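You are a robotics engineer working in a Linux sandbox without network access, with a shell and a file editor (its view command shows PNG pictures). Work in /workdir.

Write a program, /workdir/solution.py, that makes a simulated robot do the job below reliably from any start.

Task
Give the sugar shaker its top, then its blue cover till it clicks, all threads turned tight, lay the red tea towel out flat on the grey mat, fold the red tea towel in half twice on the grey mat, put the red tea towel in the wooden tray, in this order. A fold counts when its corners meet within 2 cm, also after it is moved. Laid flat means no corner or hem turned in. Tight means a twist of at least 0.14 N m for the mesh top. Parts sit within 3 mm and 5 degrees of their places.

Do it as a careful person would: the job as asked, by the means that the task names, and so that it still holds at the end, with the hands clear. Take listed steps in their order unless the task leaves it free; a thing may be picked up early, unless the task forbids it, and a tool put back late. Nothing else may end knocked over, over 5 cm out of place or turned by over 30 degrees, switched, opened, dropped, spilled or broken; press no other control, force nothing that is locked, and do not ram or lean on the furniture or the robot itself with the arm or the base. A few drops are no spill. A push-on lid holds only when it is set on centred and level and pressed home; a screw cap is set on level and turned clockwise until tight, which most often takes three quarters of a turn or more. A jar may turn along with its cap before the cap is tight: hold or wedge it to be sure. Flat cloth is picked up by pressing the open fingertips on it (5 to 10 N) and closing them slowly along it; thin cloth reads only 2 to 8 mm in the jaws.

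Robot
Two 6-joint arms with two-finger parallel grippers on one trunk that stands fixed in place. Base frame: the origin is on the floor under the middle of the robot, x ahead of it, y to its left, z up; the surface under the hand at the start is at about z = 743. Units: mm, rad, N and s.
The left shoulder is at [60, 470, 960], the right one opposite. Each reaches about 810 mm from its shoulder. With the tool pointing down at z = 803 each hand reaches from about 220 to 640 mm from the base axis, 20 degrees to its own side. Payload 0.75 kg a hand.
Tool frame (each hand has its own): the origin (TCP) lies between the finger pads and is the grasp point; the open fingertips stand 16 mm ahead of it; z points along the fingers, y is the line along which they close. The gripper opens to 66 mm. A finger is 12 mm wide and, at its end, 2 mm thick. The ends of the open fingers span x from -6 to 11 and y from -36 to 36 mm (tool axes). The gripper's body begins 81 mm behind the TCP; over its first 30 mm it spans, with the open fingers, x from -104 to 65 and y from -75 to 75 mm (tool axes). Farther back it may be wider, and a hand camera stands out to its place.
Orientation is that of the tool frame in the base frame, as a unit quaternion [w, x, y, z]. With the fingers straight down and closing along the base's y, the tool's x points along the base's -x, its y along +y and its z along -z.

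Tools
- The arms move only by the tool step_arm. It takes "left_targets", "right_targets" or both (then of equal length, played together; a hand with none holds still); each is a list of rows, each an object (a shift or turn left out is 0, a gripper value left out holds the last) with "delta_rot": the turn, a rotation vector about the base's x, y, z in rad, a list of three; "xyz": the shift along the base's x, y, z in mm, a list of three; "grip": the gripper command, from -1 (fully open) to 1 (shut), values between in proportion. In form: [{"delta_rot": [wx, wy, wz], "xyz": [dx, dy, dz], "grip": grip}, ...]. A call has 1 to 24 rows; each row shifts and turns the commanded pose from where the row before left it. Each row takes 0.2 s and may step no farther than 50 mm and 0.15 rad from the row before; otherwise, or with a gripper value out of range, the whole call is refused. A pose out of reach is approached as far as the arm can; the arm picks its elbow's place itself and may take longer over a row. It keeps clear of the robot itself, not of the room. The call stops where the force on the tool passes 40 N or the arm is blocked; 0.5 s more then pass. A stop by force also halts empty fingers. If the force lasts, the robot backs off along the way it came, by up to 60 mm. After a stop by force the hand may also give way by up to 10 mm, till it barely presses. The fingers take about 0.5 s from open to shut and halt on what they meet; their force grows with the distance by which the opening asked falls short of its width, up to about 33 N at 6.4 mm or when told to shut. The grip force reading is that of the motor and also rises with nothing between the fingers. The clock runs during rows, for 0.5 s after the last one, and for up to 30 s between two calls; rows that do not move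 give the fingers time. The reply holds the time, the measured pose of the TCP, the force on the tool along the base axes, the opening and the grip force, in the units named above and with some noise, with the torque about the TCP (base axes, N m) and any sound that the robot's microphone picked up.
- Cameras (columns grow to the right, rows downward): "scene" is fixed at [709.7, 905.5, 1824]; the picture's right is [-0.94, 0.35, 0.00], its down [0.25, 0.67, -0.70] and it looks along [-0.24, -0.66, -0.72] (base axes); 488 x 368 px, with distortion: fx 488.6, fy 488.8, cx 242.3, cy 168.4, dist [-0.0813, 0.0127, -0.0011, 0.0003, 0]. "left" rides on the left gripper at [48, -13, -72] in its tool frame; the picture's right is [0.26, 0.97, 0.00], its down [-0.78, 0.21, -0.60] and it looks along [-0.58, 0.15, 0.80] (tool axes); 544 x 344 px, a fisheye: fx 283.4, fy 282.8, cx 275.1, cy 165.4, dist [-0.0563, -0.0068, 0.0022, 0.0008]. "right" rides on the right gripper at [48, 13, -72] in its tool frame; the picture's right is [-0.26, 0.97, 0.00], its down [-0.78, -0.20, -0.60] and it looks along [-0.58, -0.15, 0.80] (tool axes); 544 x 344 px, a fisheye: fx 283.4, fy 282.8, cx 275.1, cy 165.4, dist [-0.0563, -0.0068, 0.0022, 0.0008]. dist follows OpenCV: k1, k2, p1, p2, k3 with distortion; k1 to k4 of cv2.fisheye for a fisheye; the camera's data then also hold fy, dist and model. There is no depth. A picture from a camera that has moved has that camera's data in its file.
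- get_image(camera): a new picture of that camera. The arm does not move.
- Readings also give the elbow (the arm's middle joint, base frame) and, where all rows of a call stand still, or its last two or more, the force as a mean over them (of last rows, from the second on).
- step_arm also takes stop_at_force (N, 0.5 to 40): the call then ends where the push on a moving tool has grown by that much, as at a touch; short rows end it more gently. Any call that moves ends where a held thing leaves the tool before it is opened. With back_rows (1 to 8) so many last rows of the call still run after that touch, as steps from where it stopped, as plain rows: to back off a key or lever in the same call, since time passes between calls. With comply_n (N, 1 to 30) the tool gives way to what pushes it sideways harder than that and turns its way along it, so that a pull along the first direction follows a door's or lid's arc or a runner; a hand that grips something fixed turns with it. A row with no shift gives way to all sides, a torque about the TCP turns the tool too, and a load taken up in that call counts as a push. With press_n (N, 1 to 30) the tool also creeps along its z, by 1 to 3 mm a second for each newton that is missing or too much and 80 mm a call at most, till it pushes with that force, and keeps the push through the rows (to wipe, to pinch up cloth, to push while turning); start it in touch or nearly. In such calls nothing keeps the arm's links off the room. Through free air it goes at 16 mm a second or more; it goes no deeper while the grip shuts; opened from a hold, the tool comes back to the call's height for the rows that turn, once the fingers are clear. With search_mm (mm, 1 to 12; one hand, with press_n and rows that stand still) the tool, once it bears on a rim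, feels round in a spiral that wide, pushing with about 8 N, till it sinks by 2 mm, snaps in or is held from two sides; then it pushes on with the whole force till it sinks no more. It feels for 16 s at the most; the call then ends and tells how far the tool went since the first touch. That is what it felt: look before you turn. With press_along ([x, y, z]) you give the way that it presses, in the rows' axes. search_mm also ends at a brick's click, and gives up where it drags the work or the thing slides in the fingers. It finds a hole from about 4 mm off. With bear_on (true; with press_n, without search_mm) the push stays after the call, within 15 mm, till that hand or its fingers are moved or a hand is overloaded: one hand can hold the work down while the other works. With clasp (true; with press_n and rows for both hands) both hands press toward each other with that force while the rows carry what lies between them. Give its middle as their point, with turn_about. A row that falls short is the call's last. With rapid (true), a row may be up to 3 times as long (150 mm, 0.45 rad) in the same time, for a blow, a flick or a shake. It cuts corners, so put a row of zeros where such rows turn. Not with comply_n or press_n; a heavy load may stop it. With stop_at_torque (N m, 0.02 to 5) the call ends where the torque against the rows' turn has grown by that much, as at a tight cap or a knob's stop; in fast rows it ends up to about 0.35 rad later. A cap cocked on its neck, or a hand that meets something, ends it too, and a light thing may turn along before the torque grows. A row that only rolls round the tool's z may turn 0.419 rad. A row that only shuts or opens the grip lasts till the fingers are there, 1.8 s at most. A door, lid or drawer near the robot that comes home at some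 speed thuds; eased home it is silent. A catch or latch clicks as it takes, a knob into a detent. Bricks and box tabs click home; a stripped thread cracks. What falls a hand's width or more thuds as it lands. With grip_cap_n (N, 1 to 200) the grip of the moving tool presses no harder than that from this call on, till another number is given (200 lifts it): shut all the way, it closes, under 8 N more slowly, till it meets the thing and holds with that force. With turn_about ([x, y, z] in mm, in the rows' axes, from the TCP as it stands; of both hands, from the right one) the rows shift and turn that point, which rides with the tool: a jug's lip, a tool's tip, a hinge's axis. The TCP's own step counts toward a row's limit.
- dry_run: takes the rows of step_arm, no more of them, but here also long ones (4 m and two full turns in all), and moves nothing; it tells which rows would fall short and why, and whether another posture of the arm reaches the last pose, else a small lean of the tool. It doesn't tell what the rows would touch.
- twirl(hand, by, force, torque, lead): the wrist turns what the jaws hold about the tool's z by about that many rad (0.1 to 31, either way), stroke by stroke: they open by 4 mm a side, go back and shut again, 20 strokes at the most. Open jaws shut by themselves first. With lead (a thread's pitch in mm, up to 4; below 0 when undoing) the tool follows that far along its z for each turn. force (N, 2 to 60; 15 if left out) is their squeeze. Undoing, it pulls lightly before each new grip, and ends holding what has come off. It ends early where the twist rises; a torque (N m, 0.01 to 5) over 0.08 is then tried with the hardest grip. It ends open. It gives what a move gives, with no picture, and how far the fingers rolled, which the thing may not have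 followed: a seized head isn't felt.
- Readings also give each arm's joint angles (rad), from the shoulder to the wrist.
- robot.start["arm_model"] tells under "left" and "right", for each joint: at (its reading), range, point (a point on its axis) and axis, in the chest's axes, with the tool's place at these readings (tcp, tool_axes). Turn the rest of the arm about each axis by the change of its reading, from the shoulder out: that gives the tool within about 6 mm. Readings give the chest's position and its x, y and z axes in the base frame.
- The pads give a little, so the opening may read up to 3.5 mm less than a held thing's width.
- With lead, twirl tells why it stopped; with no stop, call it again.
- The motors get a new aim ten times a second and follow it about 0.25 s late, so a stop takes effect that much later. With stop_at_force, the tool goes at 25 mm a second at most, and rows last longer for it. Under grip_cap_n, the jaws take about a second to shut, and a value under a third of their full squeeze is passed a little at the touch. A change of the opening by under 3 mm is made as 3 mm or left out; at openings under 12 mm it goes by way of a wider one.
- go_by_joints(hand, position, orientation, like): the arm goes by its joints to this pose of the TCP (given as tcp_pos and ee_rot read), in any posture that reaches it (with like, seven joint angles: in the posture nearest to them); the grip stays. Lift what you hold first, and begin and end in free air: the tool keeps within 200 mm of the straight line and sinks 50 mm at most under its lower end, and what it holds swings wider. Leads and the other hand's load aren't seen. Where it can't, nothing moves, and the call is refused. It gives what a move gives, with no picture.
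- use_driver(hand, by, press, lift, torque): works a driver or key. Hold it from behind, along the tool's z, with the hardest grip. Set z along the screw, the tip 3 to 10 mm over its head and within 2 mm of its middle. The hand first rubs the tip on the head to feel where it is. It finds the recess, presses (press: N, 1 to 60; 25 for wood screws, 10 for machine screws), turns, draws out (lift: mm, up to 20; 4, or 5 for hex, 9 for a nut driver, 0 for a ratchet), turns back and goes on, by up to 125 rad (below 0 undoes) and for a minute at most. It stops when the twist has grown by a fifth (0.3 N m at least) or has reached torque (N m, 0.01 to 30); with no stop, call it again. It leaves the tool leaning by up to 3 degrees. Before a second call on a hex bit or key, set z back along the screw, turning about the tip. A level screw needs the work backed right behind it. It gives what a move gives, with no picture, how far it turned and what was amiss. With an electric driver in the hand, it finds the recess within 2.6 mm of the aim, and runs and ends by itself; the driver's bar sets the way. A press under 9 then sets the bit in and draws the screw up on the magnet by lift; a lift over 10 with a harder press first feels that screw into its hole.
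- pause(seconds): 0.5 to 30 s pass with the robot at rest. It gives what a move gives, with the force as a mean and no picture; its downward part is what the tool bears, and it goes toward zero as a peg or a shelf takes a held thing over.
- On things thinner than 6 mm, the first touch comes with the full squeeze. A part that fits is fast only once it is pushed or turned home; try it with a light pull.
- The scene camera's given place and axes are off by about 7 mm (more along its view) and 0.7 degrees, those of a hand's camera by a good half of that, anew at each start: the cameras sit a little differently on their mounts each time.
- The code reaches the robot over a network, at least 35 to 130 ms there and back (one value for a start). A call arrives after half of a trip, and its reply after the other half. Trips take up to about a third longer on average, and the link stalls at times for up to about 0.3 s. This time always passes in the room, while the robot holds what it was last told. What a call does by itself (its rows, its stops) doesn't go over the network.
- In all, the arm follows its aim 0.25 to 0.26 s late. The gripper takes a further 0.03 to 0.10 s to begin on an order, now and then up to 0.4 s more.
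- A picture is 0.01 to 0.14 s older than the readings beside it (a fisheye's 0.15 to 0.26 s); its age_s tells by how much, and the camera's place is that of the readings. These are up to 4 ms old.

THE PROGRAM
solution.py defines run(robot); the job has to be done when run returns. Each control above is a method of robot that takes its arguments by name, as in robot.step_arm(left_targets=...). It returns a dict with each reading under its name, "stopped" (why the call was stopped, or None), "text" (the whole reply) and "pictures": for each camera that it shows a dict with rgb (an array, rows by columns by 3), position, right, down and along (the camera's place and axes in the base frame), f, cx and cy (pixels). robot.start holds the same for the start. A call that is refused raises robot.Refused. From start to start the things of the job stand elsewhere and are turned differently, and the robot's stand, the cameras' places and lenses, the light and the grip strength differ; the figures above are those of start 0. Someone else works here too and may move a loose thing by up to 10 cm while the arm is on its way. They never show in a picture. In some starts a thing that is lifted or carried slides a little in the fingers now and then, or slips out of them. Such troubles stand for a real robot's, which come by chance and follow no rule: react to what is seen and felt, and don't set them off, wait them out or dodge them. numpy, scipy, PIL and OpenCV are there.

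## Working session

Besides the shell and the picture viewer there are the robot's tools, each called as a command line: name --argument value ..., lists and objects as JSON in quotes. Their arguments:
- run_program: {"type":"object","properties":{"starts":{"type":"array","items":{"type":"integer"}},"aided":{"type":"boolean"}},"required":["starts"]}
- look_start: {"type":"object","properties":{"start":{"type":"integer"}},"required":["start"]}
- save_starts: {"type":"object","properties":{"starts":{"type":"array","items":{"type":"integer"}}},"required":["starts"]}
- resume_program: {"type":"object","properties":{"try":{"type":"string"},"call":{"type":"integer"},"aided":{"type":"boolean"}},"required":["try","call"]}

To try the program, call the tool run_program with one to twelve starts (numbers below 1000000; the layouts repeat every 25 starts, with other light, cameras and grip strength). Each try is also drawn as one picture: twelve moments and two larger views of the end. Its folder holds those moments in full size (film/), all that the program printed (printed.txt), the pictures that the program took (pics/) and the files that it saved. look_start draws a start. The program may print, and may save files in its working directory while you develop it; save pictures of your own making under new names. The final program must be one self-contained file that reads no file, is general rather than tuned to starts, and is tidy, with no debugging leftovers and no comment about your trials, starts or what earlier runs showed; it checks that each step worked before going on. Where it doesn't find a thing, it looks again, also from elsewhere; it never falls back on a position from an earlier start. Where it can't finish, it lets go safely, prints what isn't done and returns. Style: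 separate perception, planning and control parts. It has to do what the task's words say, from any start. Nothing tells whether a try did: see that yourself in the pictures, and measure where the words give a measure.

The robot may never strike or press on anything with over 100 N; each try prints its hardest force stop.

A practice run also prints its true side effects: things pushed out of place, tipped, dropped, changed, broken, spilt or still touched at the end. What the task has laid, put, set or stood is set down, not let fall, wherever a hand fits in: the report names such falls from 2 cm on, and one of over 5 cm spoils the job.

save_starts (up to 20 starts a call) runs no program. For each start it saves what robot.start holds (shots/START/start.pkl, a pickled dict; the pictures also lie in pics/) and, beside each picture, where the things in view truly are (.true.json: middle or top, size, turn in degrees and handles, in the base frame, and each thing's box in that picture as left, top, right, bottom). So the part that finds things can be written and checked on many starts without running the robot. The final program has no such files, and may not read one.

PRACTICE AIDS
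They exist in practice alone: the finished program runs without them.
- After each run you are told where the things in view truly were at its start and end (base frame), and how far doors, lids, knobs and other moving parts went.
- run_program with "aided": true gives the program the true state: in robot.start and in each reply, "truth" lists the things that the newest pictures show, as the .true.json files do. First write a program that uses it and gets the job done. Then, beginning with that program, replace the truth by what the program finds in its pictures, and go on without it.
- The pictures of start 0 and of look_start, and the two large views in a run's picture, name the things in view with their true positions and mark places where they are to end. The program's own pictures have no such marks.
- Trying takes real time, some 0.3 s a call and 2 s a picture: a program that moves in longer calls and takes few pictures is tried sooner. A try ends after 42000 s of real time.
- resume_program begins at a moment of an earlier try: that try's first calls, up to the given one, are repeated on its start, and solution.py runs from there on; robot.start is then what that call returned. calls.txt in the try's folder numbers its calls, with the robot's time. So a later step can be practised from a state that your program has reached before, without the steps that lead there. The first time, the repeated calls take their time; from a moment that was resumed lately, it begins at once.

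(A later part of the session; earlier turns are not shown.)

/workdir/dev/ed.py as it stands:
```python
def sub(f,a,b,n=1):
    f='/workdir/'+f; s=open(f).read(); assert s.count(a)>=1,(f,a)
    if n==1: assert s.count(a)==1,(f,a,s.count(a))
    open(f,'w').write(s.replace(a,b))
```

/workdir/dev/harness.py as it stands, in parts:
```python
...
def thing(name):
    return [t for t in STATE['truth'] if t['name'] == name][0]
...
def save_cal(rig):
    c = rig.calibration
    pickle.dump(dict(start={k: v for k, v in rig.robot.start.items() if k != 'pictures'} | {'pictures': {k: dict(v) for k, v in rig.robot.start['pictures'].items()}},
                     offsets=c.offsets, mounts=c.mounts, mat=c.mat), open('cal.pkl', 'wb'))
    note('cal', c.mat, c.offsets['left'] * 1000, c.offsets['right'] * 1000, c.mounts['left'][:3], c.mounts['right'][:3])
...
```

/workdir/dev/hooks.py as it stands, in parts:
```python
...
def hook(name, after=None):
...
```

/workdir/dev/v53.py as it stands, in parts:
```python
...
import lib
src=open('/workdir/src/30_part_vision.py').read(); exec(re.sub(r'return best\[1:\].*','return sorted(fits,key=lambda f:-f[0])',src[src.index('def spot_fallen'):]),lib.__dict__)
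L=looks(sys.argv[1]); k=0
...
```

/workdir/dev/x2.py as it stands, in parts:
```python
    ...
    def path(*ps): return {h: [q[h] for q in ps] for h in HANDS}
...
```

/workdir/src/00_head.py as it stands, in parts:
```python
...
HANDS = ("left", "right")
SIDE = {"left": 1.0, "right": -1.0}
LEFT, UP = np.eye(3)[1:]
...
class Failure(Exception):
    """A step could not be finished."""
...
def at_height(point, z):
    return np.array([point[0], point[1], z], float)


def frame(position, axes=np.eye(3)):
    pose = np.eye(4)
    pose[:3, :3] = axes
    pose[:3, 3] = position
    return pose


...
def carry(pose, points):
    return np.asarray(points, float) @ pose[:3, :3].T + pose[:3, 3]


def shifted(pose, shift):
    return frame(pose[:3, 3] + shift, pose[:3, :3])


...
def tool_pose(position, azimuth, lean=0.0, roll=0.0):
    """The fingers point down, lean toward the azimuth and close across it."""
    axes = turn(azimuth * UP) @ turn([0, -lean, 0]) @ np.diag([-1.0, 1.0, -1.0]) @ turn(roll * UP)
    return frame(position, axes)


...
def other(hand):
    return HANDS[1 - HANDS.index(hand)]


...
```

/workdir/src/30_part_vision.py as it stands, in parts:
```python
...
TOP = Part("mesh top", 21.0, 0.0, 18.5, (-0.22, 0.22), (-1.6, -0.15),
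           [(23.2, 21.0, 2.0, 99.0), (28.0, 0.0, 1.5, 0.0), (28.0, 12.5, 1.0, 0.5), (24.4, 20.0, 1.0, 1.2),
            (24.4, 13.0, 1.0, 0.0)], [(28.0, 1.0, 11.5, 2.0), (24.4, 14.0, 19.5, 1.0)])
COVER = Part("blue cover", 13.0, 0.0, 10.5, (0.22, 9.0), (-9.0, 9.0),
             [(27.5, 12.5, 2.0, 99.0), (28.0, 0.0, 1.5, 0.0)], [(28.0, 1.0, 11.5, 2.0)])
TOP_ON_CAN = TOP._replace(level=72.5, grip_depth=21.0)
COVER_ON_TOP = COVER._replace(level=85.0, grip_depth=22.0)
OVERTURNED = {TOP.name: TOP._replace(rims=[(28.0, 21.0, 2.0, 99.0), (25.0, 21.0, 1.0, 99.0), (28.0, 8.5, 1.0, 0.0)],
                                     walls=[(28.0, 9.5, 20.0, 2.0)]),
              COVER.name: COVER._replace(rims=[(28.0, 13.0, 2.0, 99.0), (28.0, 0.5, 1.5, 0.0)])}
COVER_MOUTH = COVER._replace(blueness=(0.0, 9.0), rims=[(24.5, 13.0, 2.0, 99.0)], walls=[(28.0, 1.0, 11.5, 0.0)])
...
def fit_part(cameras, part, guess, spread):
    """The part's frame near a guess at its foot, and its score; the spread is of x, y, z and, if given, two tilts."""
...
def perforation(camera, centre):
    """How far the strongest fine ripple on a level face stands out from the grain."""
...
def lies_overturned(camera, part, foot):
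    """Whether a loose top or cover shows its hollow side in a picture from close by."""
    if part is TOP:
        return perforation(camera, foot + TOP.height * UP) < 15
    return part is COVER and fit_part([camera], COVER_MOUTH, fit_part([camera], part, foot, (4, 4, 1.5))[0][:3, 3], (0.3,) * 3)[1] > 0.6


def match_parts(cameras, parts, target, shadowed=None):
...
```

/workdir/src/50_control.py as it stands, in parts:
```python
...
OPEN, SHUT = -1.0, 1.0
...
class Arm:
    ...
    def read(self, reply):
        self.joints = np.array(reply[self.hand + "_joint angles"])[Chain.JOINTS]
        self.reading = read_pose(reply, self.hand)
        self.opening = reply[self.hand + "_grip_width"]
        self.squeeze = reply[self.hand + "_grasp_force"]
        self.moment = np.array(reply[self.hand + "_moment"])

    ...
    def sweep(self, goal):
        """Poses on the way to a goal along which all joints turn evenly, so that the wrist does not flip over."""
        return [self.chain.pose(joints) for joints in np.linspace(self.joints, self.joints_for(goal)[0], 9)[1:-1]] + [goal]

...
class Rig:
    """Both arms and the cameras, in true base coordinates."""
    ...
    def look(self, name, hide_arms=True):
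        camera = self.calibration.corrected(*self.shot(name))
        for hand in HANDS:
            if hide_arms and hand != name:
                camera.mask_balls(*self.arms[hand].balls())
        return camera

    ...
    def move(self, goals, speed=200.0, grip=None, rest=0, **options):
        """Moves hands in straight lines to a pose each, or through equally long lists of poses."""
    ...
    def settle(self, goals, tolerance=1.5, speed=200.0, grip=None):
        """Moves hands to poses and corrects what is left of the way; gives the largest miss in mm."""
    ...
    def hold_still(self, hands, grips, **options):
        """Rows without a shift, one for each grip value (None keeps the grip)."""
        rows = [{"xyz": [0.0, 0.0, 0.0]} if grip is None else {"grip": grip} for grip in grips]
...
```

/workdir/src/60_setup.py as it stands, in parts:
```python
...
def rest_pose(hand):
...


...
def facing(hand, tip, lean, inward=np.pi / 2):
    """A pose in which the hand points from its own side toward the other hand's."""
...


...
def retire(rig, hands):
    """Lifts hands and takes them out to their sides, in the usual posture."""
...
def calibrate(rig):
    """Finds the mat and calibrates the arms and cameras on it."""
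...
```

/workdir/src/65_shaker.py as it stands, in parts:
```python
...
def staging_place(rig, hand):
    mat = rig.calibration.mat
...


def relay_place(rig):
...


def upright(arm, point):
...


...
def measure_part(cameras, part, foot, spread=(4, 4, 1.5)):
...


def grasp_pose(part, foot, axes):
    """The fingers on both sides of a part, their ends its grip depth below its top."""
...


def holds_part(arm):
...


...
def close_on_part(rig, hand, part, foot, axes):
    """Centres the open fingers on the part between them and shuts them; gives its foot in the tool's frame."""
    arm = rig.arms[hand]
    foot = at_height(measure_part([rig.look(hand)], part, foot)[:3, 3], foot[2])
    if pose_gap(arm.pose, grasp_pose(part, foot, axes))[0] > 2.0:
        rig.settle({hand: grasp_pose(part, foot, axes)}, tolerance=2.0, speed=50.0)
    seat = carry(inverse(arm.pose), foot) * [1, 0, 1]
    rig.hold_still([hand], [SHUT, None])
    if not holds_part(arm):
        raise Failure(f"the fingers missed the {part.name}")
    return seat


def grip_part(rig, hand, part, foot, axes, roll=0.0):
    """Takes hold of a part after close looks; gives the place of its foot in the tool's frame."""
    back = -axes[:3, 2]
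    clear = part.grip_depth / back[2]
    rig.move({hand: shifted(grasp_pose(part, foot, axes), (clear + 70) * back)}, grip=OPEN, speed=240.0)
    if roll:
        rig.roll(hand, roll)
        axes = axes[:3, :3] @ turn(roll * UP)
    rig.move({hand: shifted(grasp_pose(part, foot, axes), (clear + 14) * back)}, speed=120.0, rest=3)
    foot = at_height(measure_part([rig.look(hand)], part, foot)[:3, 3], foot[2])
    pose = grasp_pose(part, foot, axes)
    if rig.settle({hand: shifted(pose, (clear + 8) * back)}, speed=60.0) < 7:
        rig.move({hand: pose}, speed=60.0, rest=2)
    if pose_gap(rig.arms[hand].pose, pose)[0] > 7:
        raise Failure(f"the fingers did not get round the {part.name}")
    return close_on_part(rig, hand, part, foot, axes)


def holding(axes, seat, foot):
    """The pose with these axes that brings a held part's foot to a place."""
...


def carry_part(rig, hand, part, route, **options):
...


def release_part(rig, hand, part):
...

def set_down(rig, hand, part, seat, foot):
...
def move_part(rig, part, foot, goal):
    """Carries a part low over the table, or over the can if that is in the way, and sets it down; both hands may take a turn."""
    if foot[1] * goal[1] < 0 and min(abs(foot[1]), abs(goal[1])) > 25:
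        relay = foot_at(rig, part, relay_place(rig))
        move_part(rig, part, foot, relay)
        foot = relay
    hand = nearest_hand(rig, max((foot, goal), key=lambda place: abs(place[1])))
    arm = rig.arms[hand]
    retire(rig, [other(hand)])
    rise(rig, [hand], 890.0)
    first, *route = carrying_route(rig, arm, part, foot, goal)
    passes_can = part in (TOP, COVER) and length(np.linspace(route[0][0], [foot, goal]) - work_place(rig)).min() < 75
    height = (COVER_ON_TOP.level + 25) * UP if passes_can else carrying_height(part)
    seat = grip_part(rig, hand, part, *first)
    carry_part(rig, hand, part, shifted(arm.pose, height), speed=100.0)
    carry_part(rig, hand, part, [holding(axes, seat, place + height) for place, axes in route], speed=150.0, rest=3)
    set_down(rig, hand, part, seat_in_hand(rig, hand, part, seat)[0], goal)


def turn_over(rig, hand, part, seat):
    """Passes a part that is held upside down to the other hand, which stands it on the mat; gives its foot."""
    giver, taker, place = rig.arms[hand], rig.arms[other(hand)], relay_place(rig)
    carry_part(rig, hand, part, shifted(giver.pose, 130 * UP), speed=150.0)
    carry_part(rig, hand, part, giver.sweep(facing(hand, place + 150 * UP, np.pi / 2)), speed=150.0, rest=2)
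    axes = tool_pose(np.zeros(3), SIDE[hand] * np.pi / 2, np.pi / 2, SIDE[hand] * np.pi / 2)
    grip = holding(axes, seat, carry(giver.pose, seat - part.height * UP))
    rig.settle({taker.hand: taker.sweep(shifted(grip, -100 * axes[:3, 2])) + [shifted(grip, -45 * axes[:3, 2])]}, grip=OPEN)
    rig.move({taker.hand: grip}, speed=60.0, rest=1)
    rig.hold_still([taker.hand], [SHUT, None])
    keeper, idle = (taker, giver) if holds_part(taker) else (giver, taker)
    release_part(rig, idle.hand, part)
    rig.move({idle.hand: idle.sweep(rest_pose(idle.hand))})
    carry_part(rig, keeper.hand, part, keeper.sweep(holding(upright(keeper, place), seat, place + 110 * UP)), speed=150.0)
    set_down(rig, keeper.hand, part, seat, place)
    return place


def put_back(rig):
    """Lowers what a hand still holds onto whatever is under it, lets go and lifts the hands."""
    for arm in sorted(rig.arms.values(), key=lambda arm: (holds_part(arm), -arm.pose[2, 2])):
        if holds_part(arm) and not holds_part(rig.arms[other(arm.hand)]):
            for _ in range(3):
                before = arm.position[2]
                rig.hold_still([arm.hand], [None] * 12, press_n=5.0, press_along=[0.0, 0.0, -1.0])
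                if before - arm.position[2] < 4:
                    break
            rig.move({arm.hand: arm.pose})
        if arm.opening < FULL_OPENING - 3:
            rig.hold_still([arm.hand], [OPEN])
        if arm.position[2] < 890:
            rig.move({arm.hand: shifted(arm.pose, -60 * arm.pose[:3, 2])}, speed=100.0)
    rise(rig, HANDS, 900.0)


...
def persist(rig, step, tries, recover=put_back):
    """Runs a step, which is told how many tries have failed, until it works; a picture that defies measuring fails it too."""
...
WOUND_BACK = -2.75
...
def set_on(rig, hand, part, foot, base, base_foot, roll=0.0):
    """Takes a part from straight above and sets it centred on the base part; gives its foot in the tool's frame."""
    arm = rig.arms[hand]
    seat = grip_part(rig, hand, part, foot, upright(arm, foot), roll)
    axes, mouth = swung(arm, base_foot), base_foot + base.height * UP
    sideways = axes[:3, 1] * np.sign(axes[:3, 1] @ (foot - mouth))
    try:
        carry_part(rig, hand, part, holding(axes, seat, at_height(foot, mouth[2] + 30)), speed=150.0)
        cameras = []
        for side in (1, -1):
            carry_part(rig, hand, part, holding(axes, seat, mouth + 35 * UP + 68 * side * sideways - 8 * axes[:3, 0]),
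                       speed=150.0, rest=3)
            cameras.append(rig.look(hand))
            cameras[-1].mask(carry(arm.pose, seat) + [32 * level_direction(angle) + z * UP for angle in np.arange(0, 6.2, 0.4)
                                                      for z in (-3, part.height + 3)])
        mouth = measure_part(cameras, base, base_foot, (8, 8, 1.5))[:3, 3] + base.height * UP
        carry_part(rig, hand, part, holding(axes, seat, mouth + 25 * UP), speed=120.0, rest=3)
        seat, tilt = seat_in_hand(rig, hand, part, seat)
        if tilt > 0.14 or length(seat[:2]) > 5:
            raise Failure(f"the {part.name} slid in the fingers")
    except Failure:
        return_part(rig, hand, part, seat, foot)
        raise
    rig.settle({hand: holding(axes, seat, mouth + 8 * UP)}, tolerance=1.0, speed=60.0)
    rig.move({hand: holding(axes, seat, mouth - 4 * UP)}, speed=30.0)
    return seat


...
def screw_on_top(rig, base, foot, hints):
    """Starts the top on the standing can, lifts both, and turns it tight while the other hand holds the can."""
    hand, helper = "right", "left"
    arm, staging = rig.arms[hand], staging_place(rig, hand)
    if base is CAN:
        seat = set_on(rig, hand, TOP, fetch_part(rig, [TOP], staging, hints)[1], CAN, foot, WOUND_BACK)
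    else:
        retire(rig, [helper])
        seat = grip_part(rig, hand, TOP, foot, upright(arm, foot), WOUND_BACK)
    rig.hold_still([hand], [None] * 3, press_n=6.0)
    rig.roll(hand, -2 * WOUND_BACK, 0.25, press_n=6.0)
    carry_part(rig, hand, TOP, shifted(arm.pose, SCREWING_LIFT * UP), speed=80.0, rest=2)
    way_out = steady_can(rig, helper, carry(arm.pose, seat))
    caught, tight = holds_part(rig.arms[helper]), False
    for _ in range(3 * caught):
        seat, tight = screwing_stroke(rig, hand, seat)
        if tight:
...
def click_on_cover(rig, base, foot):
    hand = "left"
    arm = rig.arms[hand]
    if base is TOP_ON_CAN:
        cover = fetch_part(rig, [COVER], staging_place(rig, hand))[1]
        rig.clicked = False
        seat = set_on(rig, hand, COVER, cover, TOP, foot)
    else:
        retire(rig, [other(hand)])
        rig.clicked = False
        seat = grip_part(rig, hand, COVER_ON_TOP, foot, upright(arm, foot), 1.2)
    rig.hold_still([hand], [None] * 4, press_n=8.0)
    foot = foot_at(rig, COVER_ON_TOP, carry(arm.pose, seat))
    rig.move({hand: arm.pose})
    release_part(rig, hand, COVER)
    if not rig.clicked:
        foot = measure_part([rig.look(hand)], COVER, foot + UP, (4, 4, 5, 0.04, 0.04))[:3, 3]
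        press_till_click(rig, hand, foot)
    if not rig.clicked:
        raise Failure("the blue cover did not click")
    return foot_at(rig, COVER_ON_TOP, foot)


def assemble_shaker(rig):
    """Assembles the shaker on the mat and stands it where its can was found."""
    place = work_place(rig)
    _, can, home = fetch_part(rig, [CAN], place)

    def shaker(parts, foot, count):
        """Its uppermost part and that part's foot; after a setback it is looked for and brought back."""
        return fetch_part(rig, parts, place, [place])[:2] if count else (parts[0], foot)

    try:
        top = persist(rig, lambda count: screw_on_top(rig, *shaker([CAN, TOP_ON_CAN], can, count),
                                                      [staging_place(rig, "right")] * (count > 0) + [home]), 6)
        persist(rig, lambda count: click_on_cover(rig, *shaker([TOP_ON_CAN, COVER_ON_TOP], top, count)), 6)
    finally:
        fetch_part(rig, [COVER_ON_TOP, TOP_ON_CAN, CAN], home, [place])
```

```bash
cd /workdir && python3 - <<'EOF'
import sys; sys.path.insert(0,'dev')
from ed import sub
f='src/30_part_vision.py'
sub(f,'''        return perforation(camera, foot + TOP.height * UP) < 15
    return part is COVER and fit_part([camera], COVER_MOUTH, fit_part([camera], part, foot, (4, 4, 1.5))[0][:3, 3], (0.3,) * 3)[1] > 0.6
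''','''        return perforation(camera, foot + TOP.height * UP) < 15
    foot = fit_part([camera], part, foot, (4, 4, 1.5))[0][:3, 3]
    return fit_part([camera], COVER_MOUTH, foot, (0.3, 0.3, 0.3))[1] > 0.58
''')
f='src/65_shaker.py'
sub(f,'''    """Takes hold of a part after close looks; gives the place of its foot in the tool's frame."""''',
'''    """Takes hold of a part after close looks; gives its foot in the tool's frame, and its shape as it lay."""''')
sub(f,'''    foot = at_height(measure_part([rig.look(hand)], part, foot)[:3, 3], foot[2])
    pose = grasp_pose(part, foot, axes)
''','''    camera = rig.look(hand)
    if part in (TOP, COVER) and lies_overturned(camera, part, foot):
        part = OVERTURNED[part.name]
    foot = at_height(measure_part([camera], part, foot)[:3, 3], foot[2])
    pose = grasp_pose(part, foot, axes)
''')
sub(f,'''    return close_on_part(rig, hand, part, foot, axes)
''','''    return close_on_part(rig, hand, part, foot, axes), part
''')
sub(f,'''    seat = grip_part(rig, hand, part, *first)
''','''    seat, part = grip_part(rig, hand, part, *first)
''')
sub(f,'''    seat = grip_part(rig, hand, part, foot, upright(arm, foot), roll)
''','''    seat, shape = grip_part(rig, hand, part, foot, upright(arm, foot), roll)
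    if shape is not part:
        turn_over(rig, hand, part, seat)
        raise Failure(f"the {part.name} lay upside down")
''')
sub(f,'seat = grip_part(rig, hand, TOP, foot, upright(arm, foot), WOUND_BACK)','seat = grip_part(rig, hand, TOP, foot, upright(arm, foot), WOUND_BACK)[0]')
sub(f,'upright(arm, foot), 1.2)','upright(arm, foot), 1.2)[0]')
s=open(f).read(); i=s.index('def turn_over'); j=s.index('def put_back')
s=s[:i]+'''def turn_over(rig, hand, part, seat):
    """Passes a part that is held upside down to the other hand, which stands it on the mat."""
    giver, taker = rig.arms[hand], rig.arms[other(hand)]
    carry_part(rig, hand, part, shifted(giver.pose, 160 * UP), speed=150.0)
    carry_part(rig, hand, part, giver.sweep(facing(hand, relay_place(rig) + 180 * UP, np.pi / 2)), speed=150.0, rest=2)
    axes = tool_pose(np.zeros(3), SIDE[hand] * np.pi / 2, np.pi / 2, SIDE[hand] * np.pi / 2)
    grip = holding(axes, seat, carry(giver.pose, seat - part.height * UP))
    far, near = (shifted(grip, -gap * axes[:3, 2]) for gap in (100.0, 45.0))
    rig.settle({taker.hand: taker.sweep(far) + [near]}, grip=OPEN)
    rig.move({taker.hand: grip}, speed=60.0, rest=1)
    rig.hold_still([taker.hand], [SHUT, None])
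    keeper, idle = (taker, giver) if holds_part(taker) else (giver, taker)
    release_part(rig, idle.hand, part)
    rig.move({idle.hand: idle.sweep(rest_pose(idle.hand))})
    place = staging_place(rig, keeper.hand)
    carry_part(rig, keeper.hand, part, keeper.sweep(holding(upright(keeper, place), seat, place + 160 * UP)), speed=150.0)
    set_down(rig, keeper.hand, part, seat, place)


'''+s[j:]
open(f,'w').write(s)
sub(f,'''                                                      [staging_place(rig, "right")] * (count > 0) + [home]), 6)
        persist(rig, lambda count: click_on_cover(rig, *shaker([TOP_ON_CAN, COVER_ON_TOP], top, count)), 6)''',
'''                                                      [staging_place(rig, hand) for hand in HANDS[::-1] if count] + [home]), 8)
        persist(rig, lambda count: click_on_cover(rig, *shaker([TOP_ON_CAN, COVER_ON_TOP], top, count)), 8)''')
sub(f,'''        rig.move({hand: pose}, speed=60.0, rest=2)
    if pose_gap''','''        rig.move({hand: pose}, speed=60.0, rest=2)
    if pose_gap''')
EOF
cat > dev/s6.py <<'EOF'
LIMIT = 900
for _n in ('move_part', 'turn_over', 'screw_on_top', 'click_on_cover', 'assemble_shaker'): hook(_n)
hook('lies_overturned', lambda r, cam, part, *a: f"{r} {thing(part.name)['tilt']}")
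_set_on = set_on
DONE = set()
def set_on(rig, hand, part, foot, base, base_foot, roll=0.0):
    if part.name not in DONE:
        DONE.add(part.name)
        turn_over(rig, hand, part, grip_part(rig, hand, part, foot, upright(rig.arms[hand], foot), roll)[0])
        raise Failure('flipped on purpose')
    return _set_on(rig, hand, part, foot, base, base_foot, roll)
def experiment(robot):
    rig = Rig(robot); calibrate(rig); save_cal(rig)
    assemble_shaker(rig); retire(rig, HANDS)
EOF
dev/build.sh hooks hooks2 s6
```

```text
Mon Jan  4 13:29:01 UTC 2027
```

run_program --starts '[305,326,307,308,304,338]' --aided true

```text
start 305: the program ran to its end; ended at 899 s after 583 calls; force stops 0; side effects: none; picture: runs/124_start305/film.png
truly, at the start (base frame, mm): shaker can middle [658.0, -365.0, 781.0], turned -97.0 degrees; mesh top middle [626.0, -484.0, 750.0], turned -113.0 degrees; blue cover middle [661.0, 194.0, 746.0], turned -85.0 degrees; red tea towel middle [428.0, 341.0, 762.0], its own corners [[390.0, 315.0, 742.0], [424.0, 227.0, 741.0], [496.0, 242.0, 770.0], [512.0, 443.0, 741.0]], 26% lying open; grey mat top [443.0, -60.0, 743.0], turned -90.0 degrees; linen tray top [414.0, -457.0, 745.0], turned -94.0 degrees; wooden tray middle [414.0, -457.0, 752.0], turned -94.0 degrees; tea towel middle [68.0, 948.0, 913.0], its own corners [[-46.0, 781.0, 911.0], [-41.0, 783.0, 913.0], [-42.0, 790.0, 914.0], [-42.0, 794.0, 916.0]], 26% lying open
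truly, at the end (base frame, mm): shaker can middle [658.0, -365.0, 781.0], turned -119.0 degrees; mesh top middle [658.0, -365.0, 822.0], turned 56.0 degrees; blue cover middle [658.0, -365.0, 831.0], turned -171.0 degrees; red tea towel middle [428.0, 341.0, 762.0], its own corners [[390.0, 315.0, 742.0], [424.0, 227.0, 741.0], [496.0, 242.0, 770.0], [512.0, 443.0, 741.0]], 26% lying open; grey mat top [443.0, -60.0, 743.0], turned -90.0 degrees; linen tray top [414.0, -457.0, 745.0], turned -94.0 degrees; wooden tray middle [414.0, -457.0, 752.0], turned -94.0 degrees

start 326: the program ran to its end; ended at 758 s after 494 calls; force stops 0; side effects: none; picture: runs/124_start326/film.png
truly, at the start (base frame, mm): shaker can middle [684.0, -273.0, 781.0], turned -67.0 degrees; mesh top middle [651.0, -395.0, 750.0], turned -125.0 degrees; blue cover middle [712.0, 242.0, 746.0], turned -71.0 degrees; red tea towel middle [428.0, 441.0, 762.0], its own corners [[390.0, 415.0, 742.0], [424.0, 327.0, 741.0], [496.0, 342.0, 770.0], [512.0, 543.0, 741.0]], 26% lying open; grey mat top [443.0, 40.0, 743.0], turned -90.0 degrees; linen tray top [411.0, -356.0, 745.0], turned -89.0 degrees; tea towel middle [68.0, 1048.0, 913.0], its own corners [[-46.0, 881.0, 911.0], [-41.0, 883.0, 913.0], [-42.0, 890.0, 914.0], [-42.0, 894.0, 916.0]], 26% lying open
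truly, at the end (base frame, mm): shaker can middle [682.0, -272.0, 781.0], turned -75.0 degrees; mesh top middle [682.0, -272.0, 822.0], turned -4.0 degrees; blue cover middle [682.0, -272.0, 831.0], turned -114.0 degrees; red tea towel middle [428.0, 441.0, 762.0], its own corners [[390.0, 415.0, 742.0], [424.0, 327.0, 741.0], [496.0, 342.0, 770.0], [512.0, 543.0, 741.0]], 26% lying open; grey mat top [443.0, 40.0, 743.0], turned -90.0 degrees; linen tray top [411.0, -356.0, 745.0], turned -89.0 degrees; wooden tray middle [411.0, -356.0, 752.0], turned -89.0 degrees

start 307: the program ran to its end; ended at 744 s after 482 calls; force stops 0; side effects: none; picture: runs/124_start307/film.png
truly, at the start (base frame, mm): shaker can middle [717.0, -346.0, 781.0], turned -123.0 degrees; mesh top middle [654.0, -431.0, 750.0], turned -84.0 degrees; blue cover middle [570.0, 299.0, 746.0], turned -76.0 degrees; red tea towel middle [428.0, 341.0, 762.0], its own corners [[390.0, 315.0, 742.0], [424.0, 227.0, 741.0], [496.0, 242.0, 770.0], [512.0, 443.0, 741.0]], 26% lying open; grey mat top [443.0, -60.0, 743.0], turned -90.0 degrees; linen tray top [402.0, -469.0, 745.0], turned -86.0 degrees; wooden tray middle [402.0, -469.0, 752.0], turned -86.0 degrees
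truly, at the end (base frame, mm): shaker can middle [717.0, -345.0, 781.0], turned -141.0 degrees; mesh top middle [717.0, -345.0, 822.0], turned 84.0 degrees; blue cover middle [717.0, -345.0, 831.0], turned -164.0 degrees; red tea towel middle [428.0, 341.0, 762.0], its own corners [[390.0, 315.0, 742.0], [424.0, 227.0, 741.0], [496.0, 242.0, 770.0], [512.0, 443.0, 741.0]], 26% lying open; grey mat top [443.0, -60.0, 743.0], turned -90.0 degrees; linen tray top [402.0, -469.0, 745.0], turned -86.0 degrees; wooden tray middle [402.0, -469.0, 752.0], turned -86.0 degrees

start 308: the program ran to its end; ended at 730 s after 496 calls; force stops 0; side effects: none; picture: runs/124_start308/film.png
truly, at the start (base frame, mm): shaker can middle [701.0, -293.0, 781.0], turned -64.0 degrees; mesh top middle [610.0, -383.0, 750.0], turned -90.0 degrees; blue cover middle [600.0, 270.0, 746.0], turned -71.0 degrees; red tea towel middle [428.0, 341.0, 762.0], its own corners [[390.0, 315.0, 742.0], [424.0, 227.0, 741.0], [496.0, 242.0, 770.0], [512.0, 443.0, 741.0]], 26% lying open; grey mat top [443.0, -60.0, 743.0], turned -90.0 degrees; linen tray top [403.0, -449.0, 745.0], turned -90.0 degrees; wooden tray middle [403.0, -449.0, 752.0], turned -90.0 degrees
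truly, at the end (base frame, mm): shaker can middle [701.0, -291.0, 781.0], turned -70.0 degrees; mesh top middle [701.0, -291.0, 822.0], turned 36.0 degrees; blue cover middle [701.0, -291.0, 831.0], turned -158.0 degrees; red tea towel middle [428.0, 341.0, 762.0], its own corners [[390.0, 315.0, 742.0], [424.0, 227.0, 741.0], [496.0, 242.0, 770.0], [512.0, 443.0, 741.0]], 26% lying open; grey mat top [443.0, -60.0, 743.0], turned -90.0 degrees; linen tray top [403.0, -449.0, 745.0], turned -90.0 degrees; wooden tray middle [403.0, -449.0, 752.0], turned -90.0 degrees

start 304: the program ran to its end; ended at 719 s after 481 calls; force stops 0; side effects: none; picture: runs/124_start304/film.png
truly, at the start (base frame, mm): shaker can middle [657.0, -384.0, 781.0], turned -100.0 degrees; mesh top middle [618.0, -460.0, 750.0], turned -96.0 degrees; blue cover middle [580.0, 264.0, 746.0], turned -94.0 degrees; red tea towel middle [428.0, 341.0, 762.0], its own corners [[390.0, 315.0, 742.0], [424.0, 227.0, 741.0], [496.0, 242.0, 770.0], [512.0, 443.0, 741.0]], 26% lying open; grey mat top [443.0, -60.0, 743.0], turned -90.0 degrees; linen tray top [414.0, -473.0, 745.0], turned -92.0 degrees; tea towel middle [68.0, 948.0, 913.0], its own corners [[-46.0, 781.0, 911.0], [-41.0, 783.0, 913.0], [-42.0, 790.0, 914.0], [-42.0, 794.0, 916.0]], 26% lying open; wooden tray middle [414.0, -473.0, 752.0], turned -92.0 degrees
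truly, at the end (base frame, mm): shaker can middle [656.0, -384.0, 781.0], turned -111.0 degrees; mesh top middle [656.0, -384.0, 822.0], turned 83.0 degrees; blue cover middle [656.0, -384.0, 831.0], turned 175.0 degrees; red tea towel middle [428.0, 341.0, 762.0], its own corners [[390.0, 315.0, 742.0], [424.0, 227.0, 741.0], [496.0, 242.0, 770.0], [512.0, 443.0, 741.0]], 26% lying open; grey mat top [443.0, -60.0, 743.0], turned -90.0 degrees; linen tray top [414.0, -473.0, 745.0], turned -92.0 degrees; wooden tray middle [414.0, -473.0, 752.0], turned -92.0 degrees

start 338: the program ran to its end; ended at 743 s after 498 calls; force stops 1, the hardest at 40 N; side effects: none; picture: runs/124_start338/film.png
truly, at the start (base frame, mm): shaker can middle [654.0, -431.0, 781.0], turned -89.0 degrees; mesh top middle [773.0, -417.0, 750.0], turned -102.0 degrees; blue cover middle [660.0, 257.0, 746.0], turned -61.0 degrees; red tea towel middle [478.0, 291.0, 762.0], its own corners [[440.0, 266.0, 742.0], [474.0, 178.0, 741.0], [546.0, 192.0, 770.0], [562.0, 393.0, 741.0]], 26% lying open; grey mat top [493.0, -110.0, 743.0], turned -90.0 degrees; linen tray top [463.0, -532.0, 745.0], turned -91.0 degrees; wooden tray middle [463.0, -532.0, 752.0], turned -91.0 degrees
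truly, at the end (base frame, mm): shaker can middle [654.0, -431.0, 781.0], turned -110.0 degrees; mesh top middle [654.0, -431.0, 822.0], turned 10.0 degrees; blue cover middle [654.0, -431.0, 831.0], turned -106.0 degrees; red tea towel middle [478.0, 291.0, 762.0], its own corners [[440.0, 266.0, 742.0], [474.0, 178.0, 741.0], [546.0, 192.0, 770.0], [562.0, 393.0, 741.0]], 26% lying open; grey mat top [493.0, -110.0, 743.0], turned -90.0 degrees; linen tray top [463.0, -532.0, 745.0], turned -91.0 degrees; wooden tray middle [463.0, -532.0, 752.0], turned -91.0 degrees; tea towel middle [118.0, 898.0, 913.0], its own corners [[4.0, 731.0, 911.0], [9.0, 733.0, 913.0], [8.0, 740.0, 914.0], [8.0, 744.0, 916.0]], 26% lying open
```

```bash
cd /workdir; for d in runs/124_*; do echo == $d; grep -E '>>|STOP.*(blocked|force)|short by [1-9][0-9]' $d/log.txt | grep -v FAILED | sed 's/ F\[.*STOP/ STOP/; s/ [0-9]*s\] >> </]/; s/ [0-9]*s\] >> PRINT Setback/] X/; s/lies_overturned/o/; s/move_part/mv/' | cut -c1-110 | tr '\n' ' '; echo; done
```

```text
== runs/124_start304
[46] mv  [54] o False 0 [67] mv  [71] o False 0 [92] turn_over  [92] X: flipped on purpose [112] o True 180 [123] mv  [128] o True 180 [140] mv  [144] o True 180 [164] turn_over  [164] X: the mesh top lay upside down [184] o False 0 [196] mv  [201] o False 0 [214] mv  [218] o False 0 [265] screw_on_top  [276] o False 0 [287] mv  [290] o False 0 [309] turn_over  [309] X: flipped on purpose [325] o True 180 [336] mv  [341] o True 180 [354] mv  [357] o True 180 [379] turn_over  [379] X: the blue cover lay upside down [395] o False 0 [409] mv  [414] o False 0 [428] mv  [431] o False 0 [458] click_on_cover  [479] mv  [479] assemble_shaker  
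== runs/124_start305
[56] mv  [64] o False 0 [79] mv  [83] o False 0 [103] turn_over  [103] X: flipped on purpose [122] o True 178 [136] mv  [141] o True 180 [150] X: the mesh top is not where it was [165] o True 180 [185] turn_over  [185] X: the mesh top lay upside down [204] o False 0 [217] mv  [222] o False 0 [233] mv  [237] o False 0 [281] screw_on_top  [292] o False 0 [307] mv  [310] o False 0 [330] turn_over  [330] X: flipped on purpose [388] o True 180 [399] mv  [404] o True 180 [415] mv  [418] o True 180 [437] turn_over  [437] X: the blue cover lay upside down [495] o False 0 [510] mv  [515] o False 0 [531] mv  [534] o False 0 [561] click_on_cover  [581] mv  [581] assemble_shaker  
== runs/124_start307
[47] mv  [55] o False 0 [71] mv  [75] o False 0 [94] turn_over  [94] X: flipped on purpose [114] o True 180 [126] mv  [131] o True 180 [143] mv  [147] o True 180 [168] turn_over  [168] X: the mesh top lay upside down [188] o False 0 [199] mv  [204] o False 0 [220] mv  [224] o False 0 [268] screw_on_top  [279] o False 0 [292] mv  [295] o False 0 [313] turn_over  [313] X: flipped on purpose [329] o True 180 [340] mv  [345] o True 180 [359] mv  [362] o True 180 [380] turn_over  [380] X: the blue cover lay upside down [396] o False 0 [407] mv  [412] o False 0 [424] mv  [427] o False 0 [458] click_on_cover  [480] mv  [480] assemble_shaker  
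== runs/124_start308
[34] X: the shaker can is not where it was [57] mv  [69] o False 0 [83] mv  [87] o False 0 [110] turn_over  [110] X: flipped on purpose [129] o True 180 [142] mv  [147] o True 180 [158] mv  [162] o True 180 [183] turn_over  [183] X: the mesh top lay upside down [202] o False 0 [213] mv  [218] o False 0 [232] mv  [236] o False 0 [279] screw_on_top  [291] o False 0 [303] mv  [306] o False 0 [325] turn_over  [325] X: flipped on purpose [343] o True 180 [355] mv  [360] o True 180 [371] mv  [374] o True 180 [394] turn_over  [394] X: the blue cover lay upside down [412] o False 0 [423] mv  [428] o False 0 [439] mv  [442] o False 0 [474] click_on_cover  [494] mv  [494] assemble_shaker  
== runs/124_start326
[54] mv  [62] o False 0 [74] mv  [78] o False 0 [101] turn_over  [101] X: flipped on purpose [120] o True 180 [131] mv  [136] o True 180 [151] mv  [155] o True 180 [176] turn_over  [176] X: the mesh top lay upside down [195] o False 0 [208] mv  [213] o False 0 [224] mv  [228] o False 0 [275] screw_on_top  [287] o False 0 [298] mv  [301] o False 0 [321] turn_over  [321] X: flipped on purpose [339] o True 180 [351] mv  [356] o True 180 [368] mv  [371] o True 180 [392] turn_over  [392] X: the blue cover lay upside down [410] o False 0 [421] mv  [426] o False 0 [439] mv  [442] o False 0 [472] click_on_cover  [492] mv  [492] assemble_shaker  
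== runs/124_start338
[35] X: the shaker can is not where it was [63] mv  [71] o False 0 [82] mv  [86] o False 0 [106] turn_over  [106] X: flipped on purpose [125] o True 180 [136] mv  [141] o True 180 [152] mv  [156] o True 180 [177] turn_over  [177] X: the mesh top lay upside down [196] o False 0 [207] mv  [212] o False 0 [226] mv  [230] o False 0 [277] screw_on_top  [289] o False 0 [298 448s]    . step_arm  [5] 2.1s l p[423.8, 92.9, 774.1] STOP:stopped in row 5 (left hand): the force on the [300] mv  [303] o False 0 [322] turn_over  [322] X: flipped on purpose [340] o True 180 [351] mv  [356] o True 180 [370] mv  [373] o True 180 [393] turn_over  [393] X: the blue cover lay upside down [411] o False 0 [422] mv  [427] o False 0 [440] mv  [443] o False 0 [476] click_on_cover  [496] mv  [496] assemble_shaker  
```

```bash
cd /workdir && cp -r src dev/src_v16 && wc -l src/*.py && cat src/74_fold.py
```

```text
   162 src/00_head.py
   272 src/10_camera.py
   230 src/20_cloth_vision.py
   184 src/30_part_vision.py
   251 src/50_control.py
   108 src/60_setup.py
   466 src/65_shaker.py
    96 src/68_cloth.py
   399 src/70_spread.py
   209 src/74_fold.py
    21 src/90_run.py
  2398 total


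# ======================================================================================
# Planning: folding the towel and putting it away
# ======================================================================================

PACKET_SIZE = np.array([136.0, 203.0])
HEM_INSET = 13.0
CREASE_DEPTH = 22.0
SWING_LEAN = 0.5
WIDEST_STACK = 15.5
HIGHEST_LUMP = 4.5
FAINTEST_CREASE = 0.26

# The first fold, as legs of places ahead of the towel's middle, heights, and tilts of the left and the right hand; the hems
# come down at a flat angle, so that they trail.
DRAPE = (((10, 165, 0, 0), (135, 155, 0.45, 0.3)),
         ((122, 129, 0.4, 0.25), (60, 110, 0.15, 0), (5, 82, 0, 0), (-35, 50, 0.2, 0), (-80, 18, 0.4, 0)))
DRAPE_END = (-100, 8, 0.4, 0)

# The second fold, as legs of angles round the crease's middle (degrees), heights, and reaches beyond its half length.
SWING = (((-90, 60, -3), (-88, 135, -3), (-60, 140, -3), (-25, 130, -3)),
         ((10, 105, -3), (45, 72, 2), (65, 55, 6), (77, 45, 9), (88.5, 32, 12)))
SWING_END = (88.6, 10, 14)

# The way of the packet's folded corner in the tray's frame, as legs of places and courses (degrees); the packet trails
# behind it and so turns along the tray.
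SLED = (((-65, 150, 70, -98), (-68, -30, 70, -92)),
        ((-52, -97, 70, -80), (0, -113, 62, -62), (37, -93, 48, -46), (56, -68, 25, -38)))
SLED_END = (66, -56, 8, -34)


def tilted(azimuth, tilt, lean=0.0):
    """A tool's axes that close across the azimuth, lean toward it and are tilted to its left."""
    return turn(tilt * level_direction(azimuth)) @ tool_pose(np.zeros(3), azimuth, lean)[:3, :3]


def gripping(arm, tip, azimuth, tilt=0.0, least_lean=0.0):
    """The tilted pose with the fingertips at a point that leans no more than the reach asks."""
    for lean in np.arange(least_lean, 1.2, 0.05):
        pose = tip_pose(tip, tilted(azimuth, tilt, lean))
        if arm.reaches(pose) and arm.reaches(shifted(pose, 20 * UP)):
            return pose
    raise Failure("the towel lies out of reach")


def release_crease(rig, hand, outward):
    arm = rig.arms[hand]
    rig.hold_still([hand], [grip_for(arm.opening + 12)])
    rig.move({hand: arm.leaned(arm.tip + 70 * UP + 25 * outward, arm.pose)}, speed=80.0)


def fold_lengthwise(rig, corners):
    """Lifts the flat towel by the middles of its short hems and lays it down doubled; the hands keep hold."""
    place, poses = towel_place(rig), {}
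    leans = {"left": 0.0, "right": SWING_LEAN}
    for hand, arm in rig.arms.items():
        far, near = corners[1, hand].tip, corners[-1, hand].tip
        azimuth = heading(far - near) - np.pi / 2
        middle = at_height((far + near) / 2, MAT_Z + 2) + SIDE[hand] * HEM_INSET * level_direction(azimuth)
        poses[hand] = gripping(arm, middle, azimuth, 0.0, leans[hand])
    rig.move({"right": [shifted(tool_pose(poses["right"][:3, 3], azimuth), 120 * UP) for azimuth in (0.0, -np.pi / 2)]})
    if not pinch(rig, poses, 46.0):
        raise Failure("the fingers closed without the towel")
    span = length(rig.arms["left"].tip - rig.arms["right"].tip)
    shift = np.clip(rig.calibration.mat[1] - 50, -135.0, -20.0) - place[1, 3]

    def station(x, height, *tilts):
        return {hand: gripping(rig.arms[hand], carry(place, [x, shift + SIDE[hand] * span / 2, height]),
                               heading(-place[:3, 1]), tilt, leans[hand]) for hand, tilt in zip(HANDS, tilts)}

    hanging_up, laying = ([station(*point) for point in leg] for leg in DRAPE)
    carry_cloth(rig, through(lifted(rig, HANDS, 58.0), *hanging_up), HANDS, speed=120.0, rest=3)
    carry_cloth(rig, through(*laying), HANDS, speed=100.0)
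    rig.settle(station(*DRAPE_END), speed=80.0, tolerance=3.0)


def pin_end(rig, pivot, radius):
    """Holds the strip's left end down by its hem, near its free corners; gives the strip's half length at them."""
    arm, (across, along) = rig.arms["left"], pivot[:3, :2].T
    expected = carry(pivot, [PACKET_SIZE[0] + 10, radius + HEM_INSET, 0.0])
    cameras = look_down(rig, {arm.hand: expected - 30 * across}, 190.0)
    corner = ClothMap(cameras).corner(expected, -across - along)
    miss = (corner.tip - expected[:2]) @ pivot[:2, :2]
    if not -4.5 < miss[0] < 6 or abs(miss[1]) > 20 or crease_across(cameras[0], corner) > FAINTEST_CREASE:
        raise Failure("the first fold did not come out square")
    pose = gripping(arm, at_height(corner.tip, MAT_Z + 6) - 28 * across - 12 * along, heading(-along) - 0.4, 0.0, 0.7)
    rig.move({arm.hand: shifted(pose, 50 * UP)}, grip=SHUT)
    rig.settle({arm.hand: shifted(pose, 12 * UP)}, tolerance=2.0, speed=100.0)
    rig.move({arm.hand: pose}, speed=50.0)
    rig.hold_still([arm.hand], [None] * 3, press_n=4.0, press_along=DOWN, bear_on=True)
    return radius + miss[1] - 2


def fold_across(rig):
    """Swings the right end of the crease round the crease's middle onto its left end; gives the packet's frame."""
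    arm = rig.arms["right"]
    start, goal = (at_height(rig.arms[hand].tip, MAT_Z) for hand in ("right", "left"))
    pivot = frame((start + goal) / 2, turn((heading(goal - start) - np.pi / 2) * UP))
    pivot = shifted(pivot, -CREASE_DEPTH * pivot[:3, 0])
    radius = length(goal - start) / 2
    release_crease(rig, "left", -pivot[:3, 0])
    radii = [radius, pin_end(rig, pivot, radius)]

    def station(angle, height, beyond):
        azimuth = heading(pivot[:3, 0]) + np.radians(angle)
        side, reach = np.clip(-(angle + 40) / 45, -1, 1), np.interp(angle, (0, 75), radii) + beyond
        tip = (pivot[:3, 3] + np.sqrt(reach ** 2 - height ** 2) * level_direction(azimuth)
               + side * CREASE_DEPTH * level_direction(azimuth + np.pi / 2) + height * UP)
        return {arm.hand: gripping(arm, tip, azimuth, -0.4 * np.clip(angle / 60, 0, 1), SWING_LEAN)}

    for leg in SWING:
        carry_cloth(rig, through(*[station(*point) for point in leg]), [arm.hand], speed=110.0)
    pin = rig.arms["left"].pose
    rig.move({"left": [shifted(pin, up * UP + left * LEFT) for up, left in ((5, 0), (15, 15), (50, 70))]}, speed=100.0)
    rig.settle(station(*SWING_END), tolerance=2.0, speed=50.0)
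    release_crease(rig, arm.hand, -pivot[:3, 0])
    retire(rig, ["left"])
    return pivot @ frame([*PACKET_SIZE / 2, 0.0])


def inspect_packet(rig, place, phase, highest_lump=HIGHEST_LUMP):
    """The twice folded towel's corners, from the folded one to the stack of the free ones at the frame's far left."""
    whole = survey(rig, place, {"right": (0, 60)}, {"right": (0, -60)})
    corners = sorted(whole.corners().values(), key=lambda corner: corner.tip @ place[:2, :2] @ PACKET_SIZE)
    tips, stack = np.array([corner.tip for corner in corners]), corners[-1]
    if np.any(np.abs(np.sort(length(tips[:3] - stack.tip)) - [*PACKET_SIZE, length(PACKET_SIZE)]) > [30, 30, 55]):
        raise Failure("the folded towel does not lie square")
    z = place[2, 3] + 7
    cloth = ClothMap(look_down(rig, {nearest_hand(rig, stack.tip): stack.tip + 28 * stack.inward}, 170.0, 0.0, 0.1), z)
    free = stacked_tips(cloth, cloth.corner(stack.tip, stack.inward), z + 2, phase)
    if length(free[:, None] - free).max() > WIDEST_STACK:
        raise Failure("the folded towel's corners do not meet")
    if lump_height(whole.cameras + cloth.cameras, tips, place[2, 3]) > highest_lump:
        raise Failure("the folded towel bulges as over a corner that is turned in")
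    retire(rig, ["left"])
    return tips


def find_tray(rig, hint=None):
    """The tray's frame, from close by."""
    hand = "right"
    tray = spot_tray([rig.look("scene")], 5.0) if hint is None else hint
    targets = [] if tray is None else [tray[:3, 3]]
    for target in targets + [np.array([x, -450.0, TABLE_Z]) for x in (420.0, 600.0)]:
        for _ in range(3):
            tray = spot_tray(look_twice(rig, hand, target, 330.0), 3.0)
            if tray is None:
                break
            if length((tray[:3, 3] - target)[:2]) < 45:
                return tray
            target = tray[:3, 3]
    raise Failure("the wooden tray was not found")


def shovel_corner(rig, arm, tip, inward):
    """Pushes one finger under a folded corner and clamps all its layers on that finger."""
    hand, shares = arm.hand, np.linspace(0, 1, 11)
    openings, poses = 44.0 - 40.0 * shares, []
    for share, opening in zip(shares, openings):
        pose = gripping(arm, at_height(tip, MAT_Z + 1) + (37 * share - 5) * inward, heading(inward) - np.pi / 2, 0.2 + 0.3 * share ** 2)
        poses.append(shifted(pose, opening / 2 * pose[:3, 1]))
    rig.move({hand: shifted(poses[0], 50 * UP)}, grip=grip_for(openings[0]))
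    rig.settle({hand: shifted(poses[0], 14 * UP)}, tolerance=2.0, speed=120.0)
    rig.move({hand: poses[0]}, speed=60.0)
    rig.hold_still([hand], [None] * 3, press_n=6.0, press_along=DOWN)
    rows = [{"xyz": (after - before)[:3, 3].tolist(), "delta_rot": turn_vector(after[:3, :3] @ before[:3, :3].T).tolist(),
             "grip": grip_for(opening)} for before, after, opening in zip(poses, poses[1:], openings[1:])]
    press_through(rig, {hand: rows + [{"xyz": [0.0, 0.0, 0.0], "grip": SHUT}] * 2}, 6.0)
    rig.hold_still([hand], [None, None])


def put_in_tray(rig, tips):
    """Takes the packet by its folded corner and draws it over the tray's rim; gives the tray's frame."""
    arm, tray = rig.arms["right"], find_tray(rig)
    shovel_corner(rig, arm, tips[0], level_direction(heading(tips[-1] - tips[0])))
    if not holds_cloth(arm):
        raise Failure("the fingers did not get the corner of the folded towel")

    def station(x, y, height, course):
        return {arm.hand: arm.leaned(carry(tray, [x, y, height]), tilted(heading(tray[:3, 0]) + np.radians(course + 90), 0.5))}

    carry_cloth(rig, {arm.hand: shifted(arm.pose, 40 * UP - 20 * LEFT)}, [arm.hand], speed=110.0)
    for leg in SLED:
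        carry_cloth(rig, through(*[station(*point) for point in leg]), [arm.hand], speed=110.0)
    rig.settle(station(*SLED_END), tolerance=3.0, speed=50.0)
    outward = tray[:3, :3] @ level_direction(np.radians(SLED_END[3]))
    rig.move({arm.hand: shifted(arm.pose, 8 * UP + 4 * outward)}, speed=15.0, grip=grip_for(36.0), rest=1)
    rig.move({arm.hand: [arm.leaned(arm.tip + shift, arm.pose) for shift in (8 * UP + 12 * outward, 80 * UP + 25 * outward)]},
             speed=80.0)
    return tray


def check_tray(rig, tray, phase):
    """Looks whether the packet lies square and within the tray's rim."""
    tray = find_tray(rig, tray)
    tips = inspect_packet(rig, tray @ frame(np.zeros(3), turn(np.pi / 2 * UP)), phase, 2 * HIGHEST_LUMP)
    tips = (tips - tray[:2, 3]) @ tray[:2, :2]
    if np.any(np.abs(tips) > TRAY_SIZE / 2 + 18) or length(tips.mean(0)) > 58:
        raise Failure("the folded towel does not lie within the tray")


def fold_and_store(rig):
    cloth = spread_towel(rig)
    corners = cloth.corners()
    phase = plaid_phase(cloth, corners[-1, "right"], MAT_Z + 2)[0]
    fold_lengthwise(rig, corners)
    tips = inspect_packet(rig, fold_across(rig), phase)
    check_tray(rig, put_in_tray(rig, tips), phase)
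```

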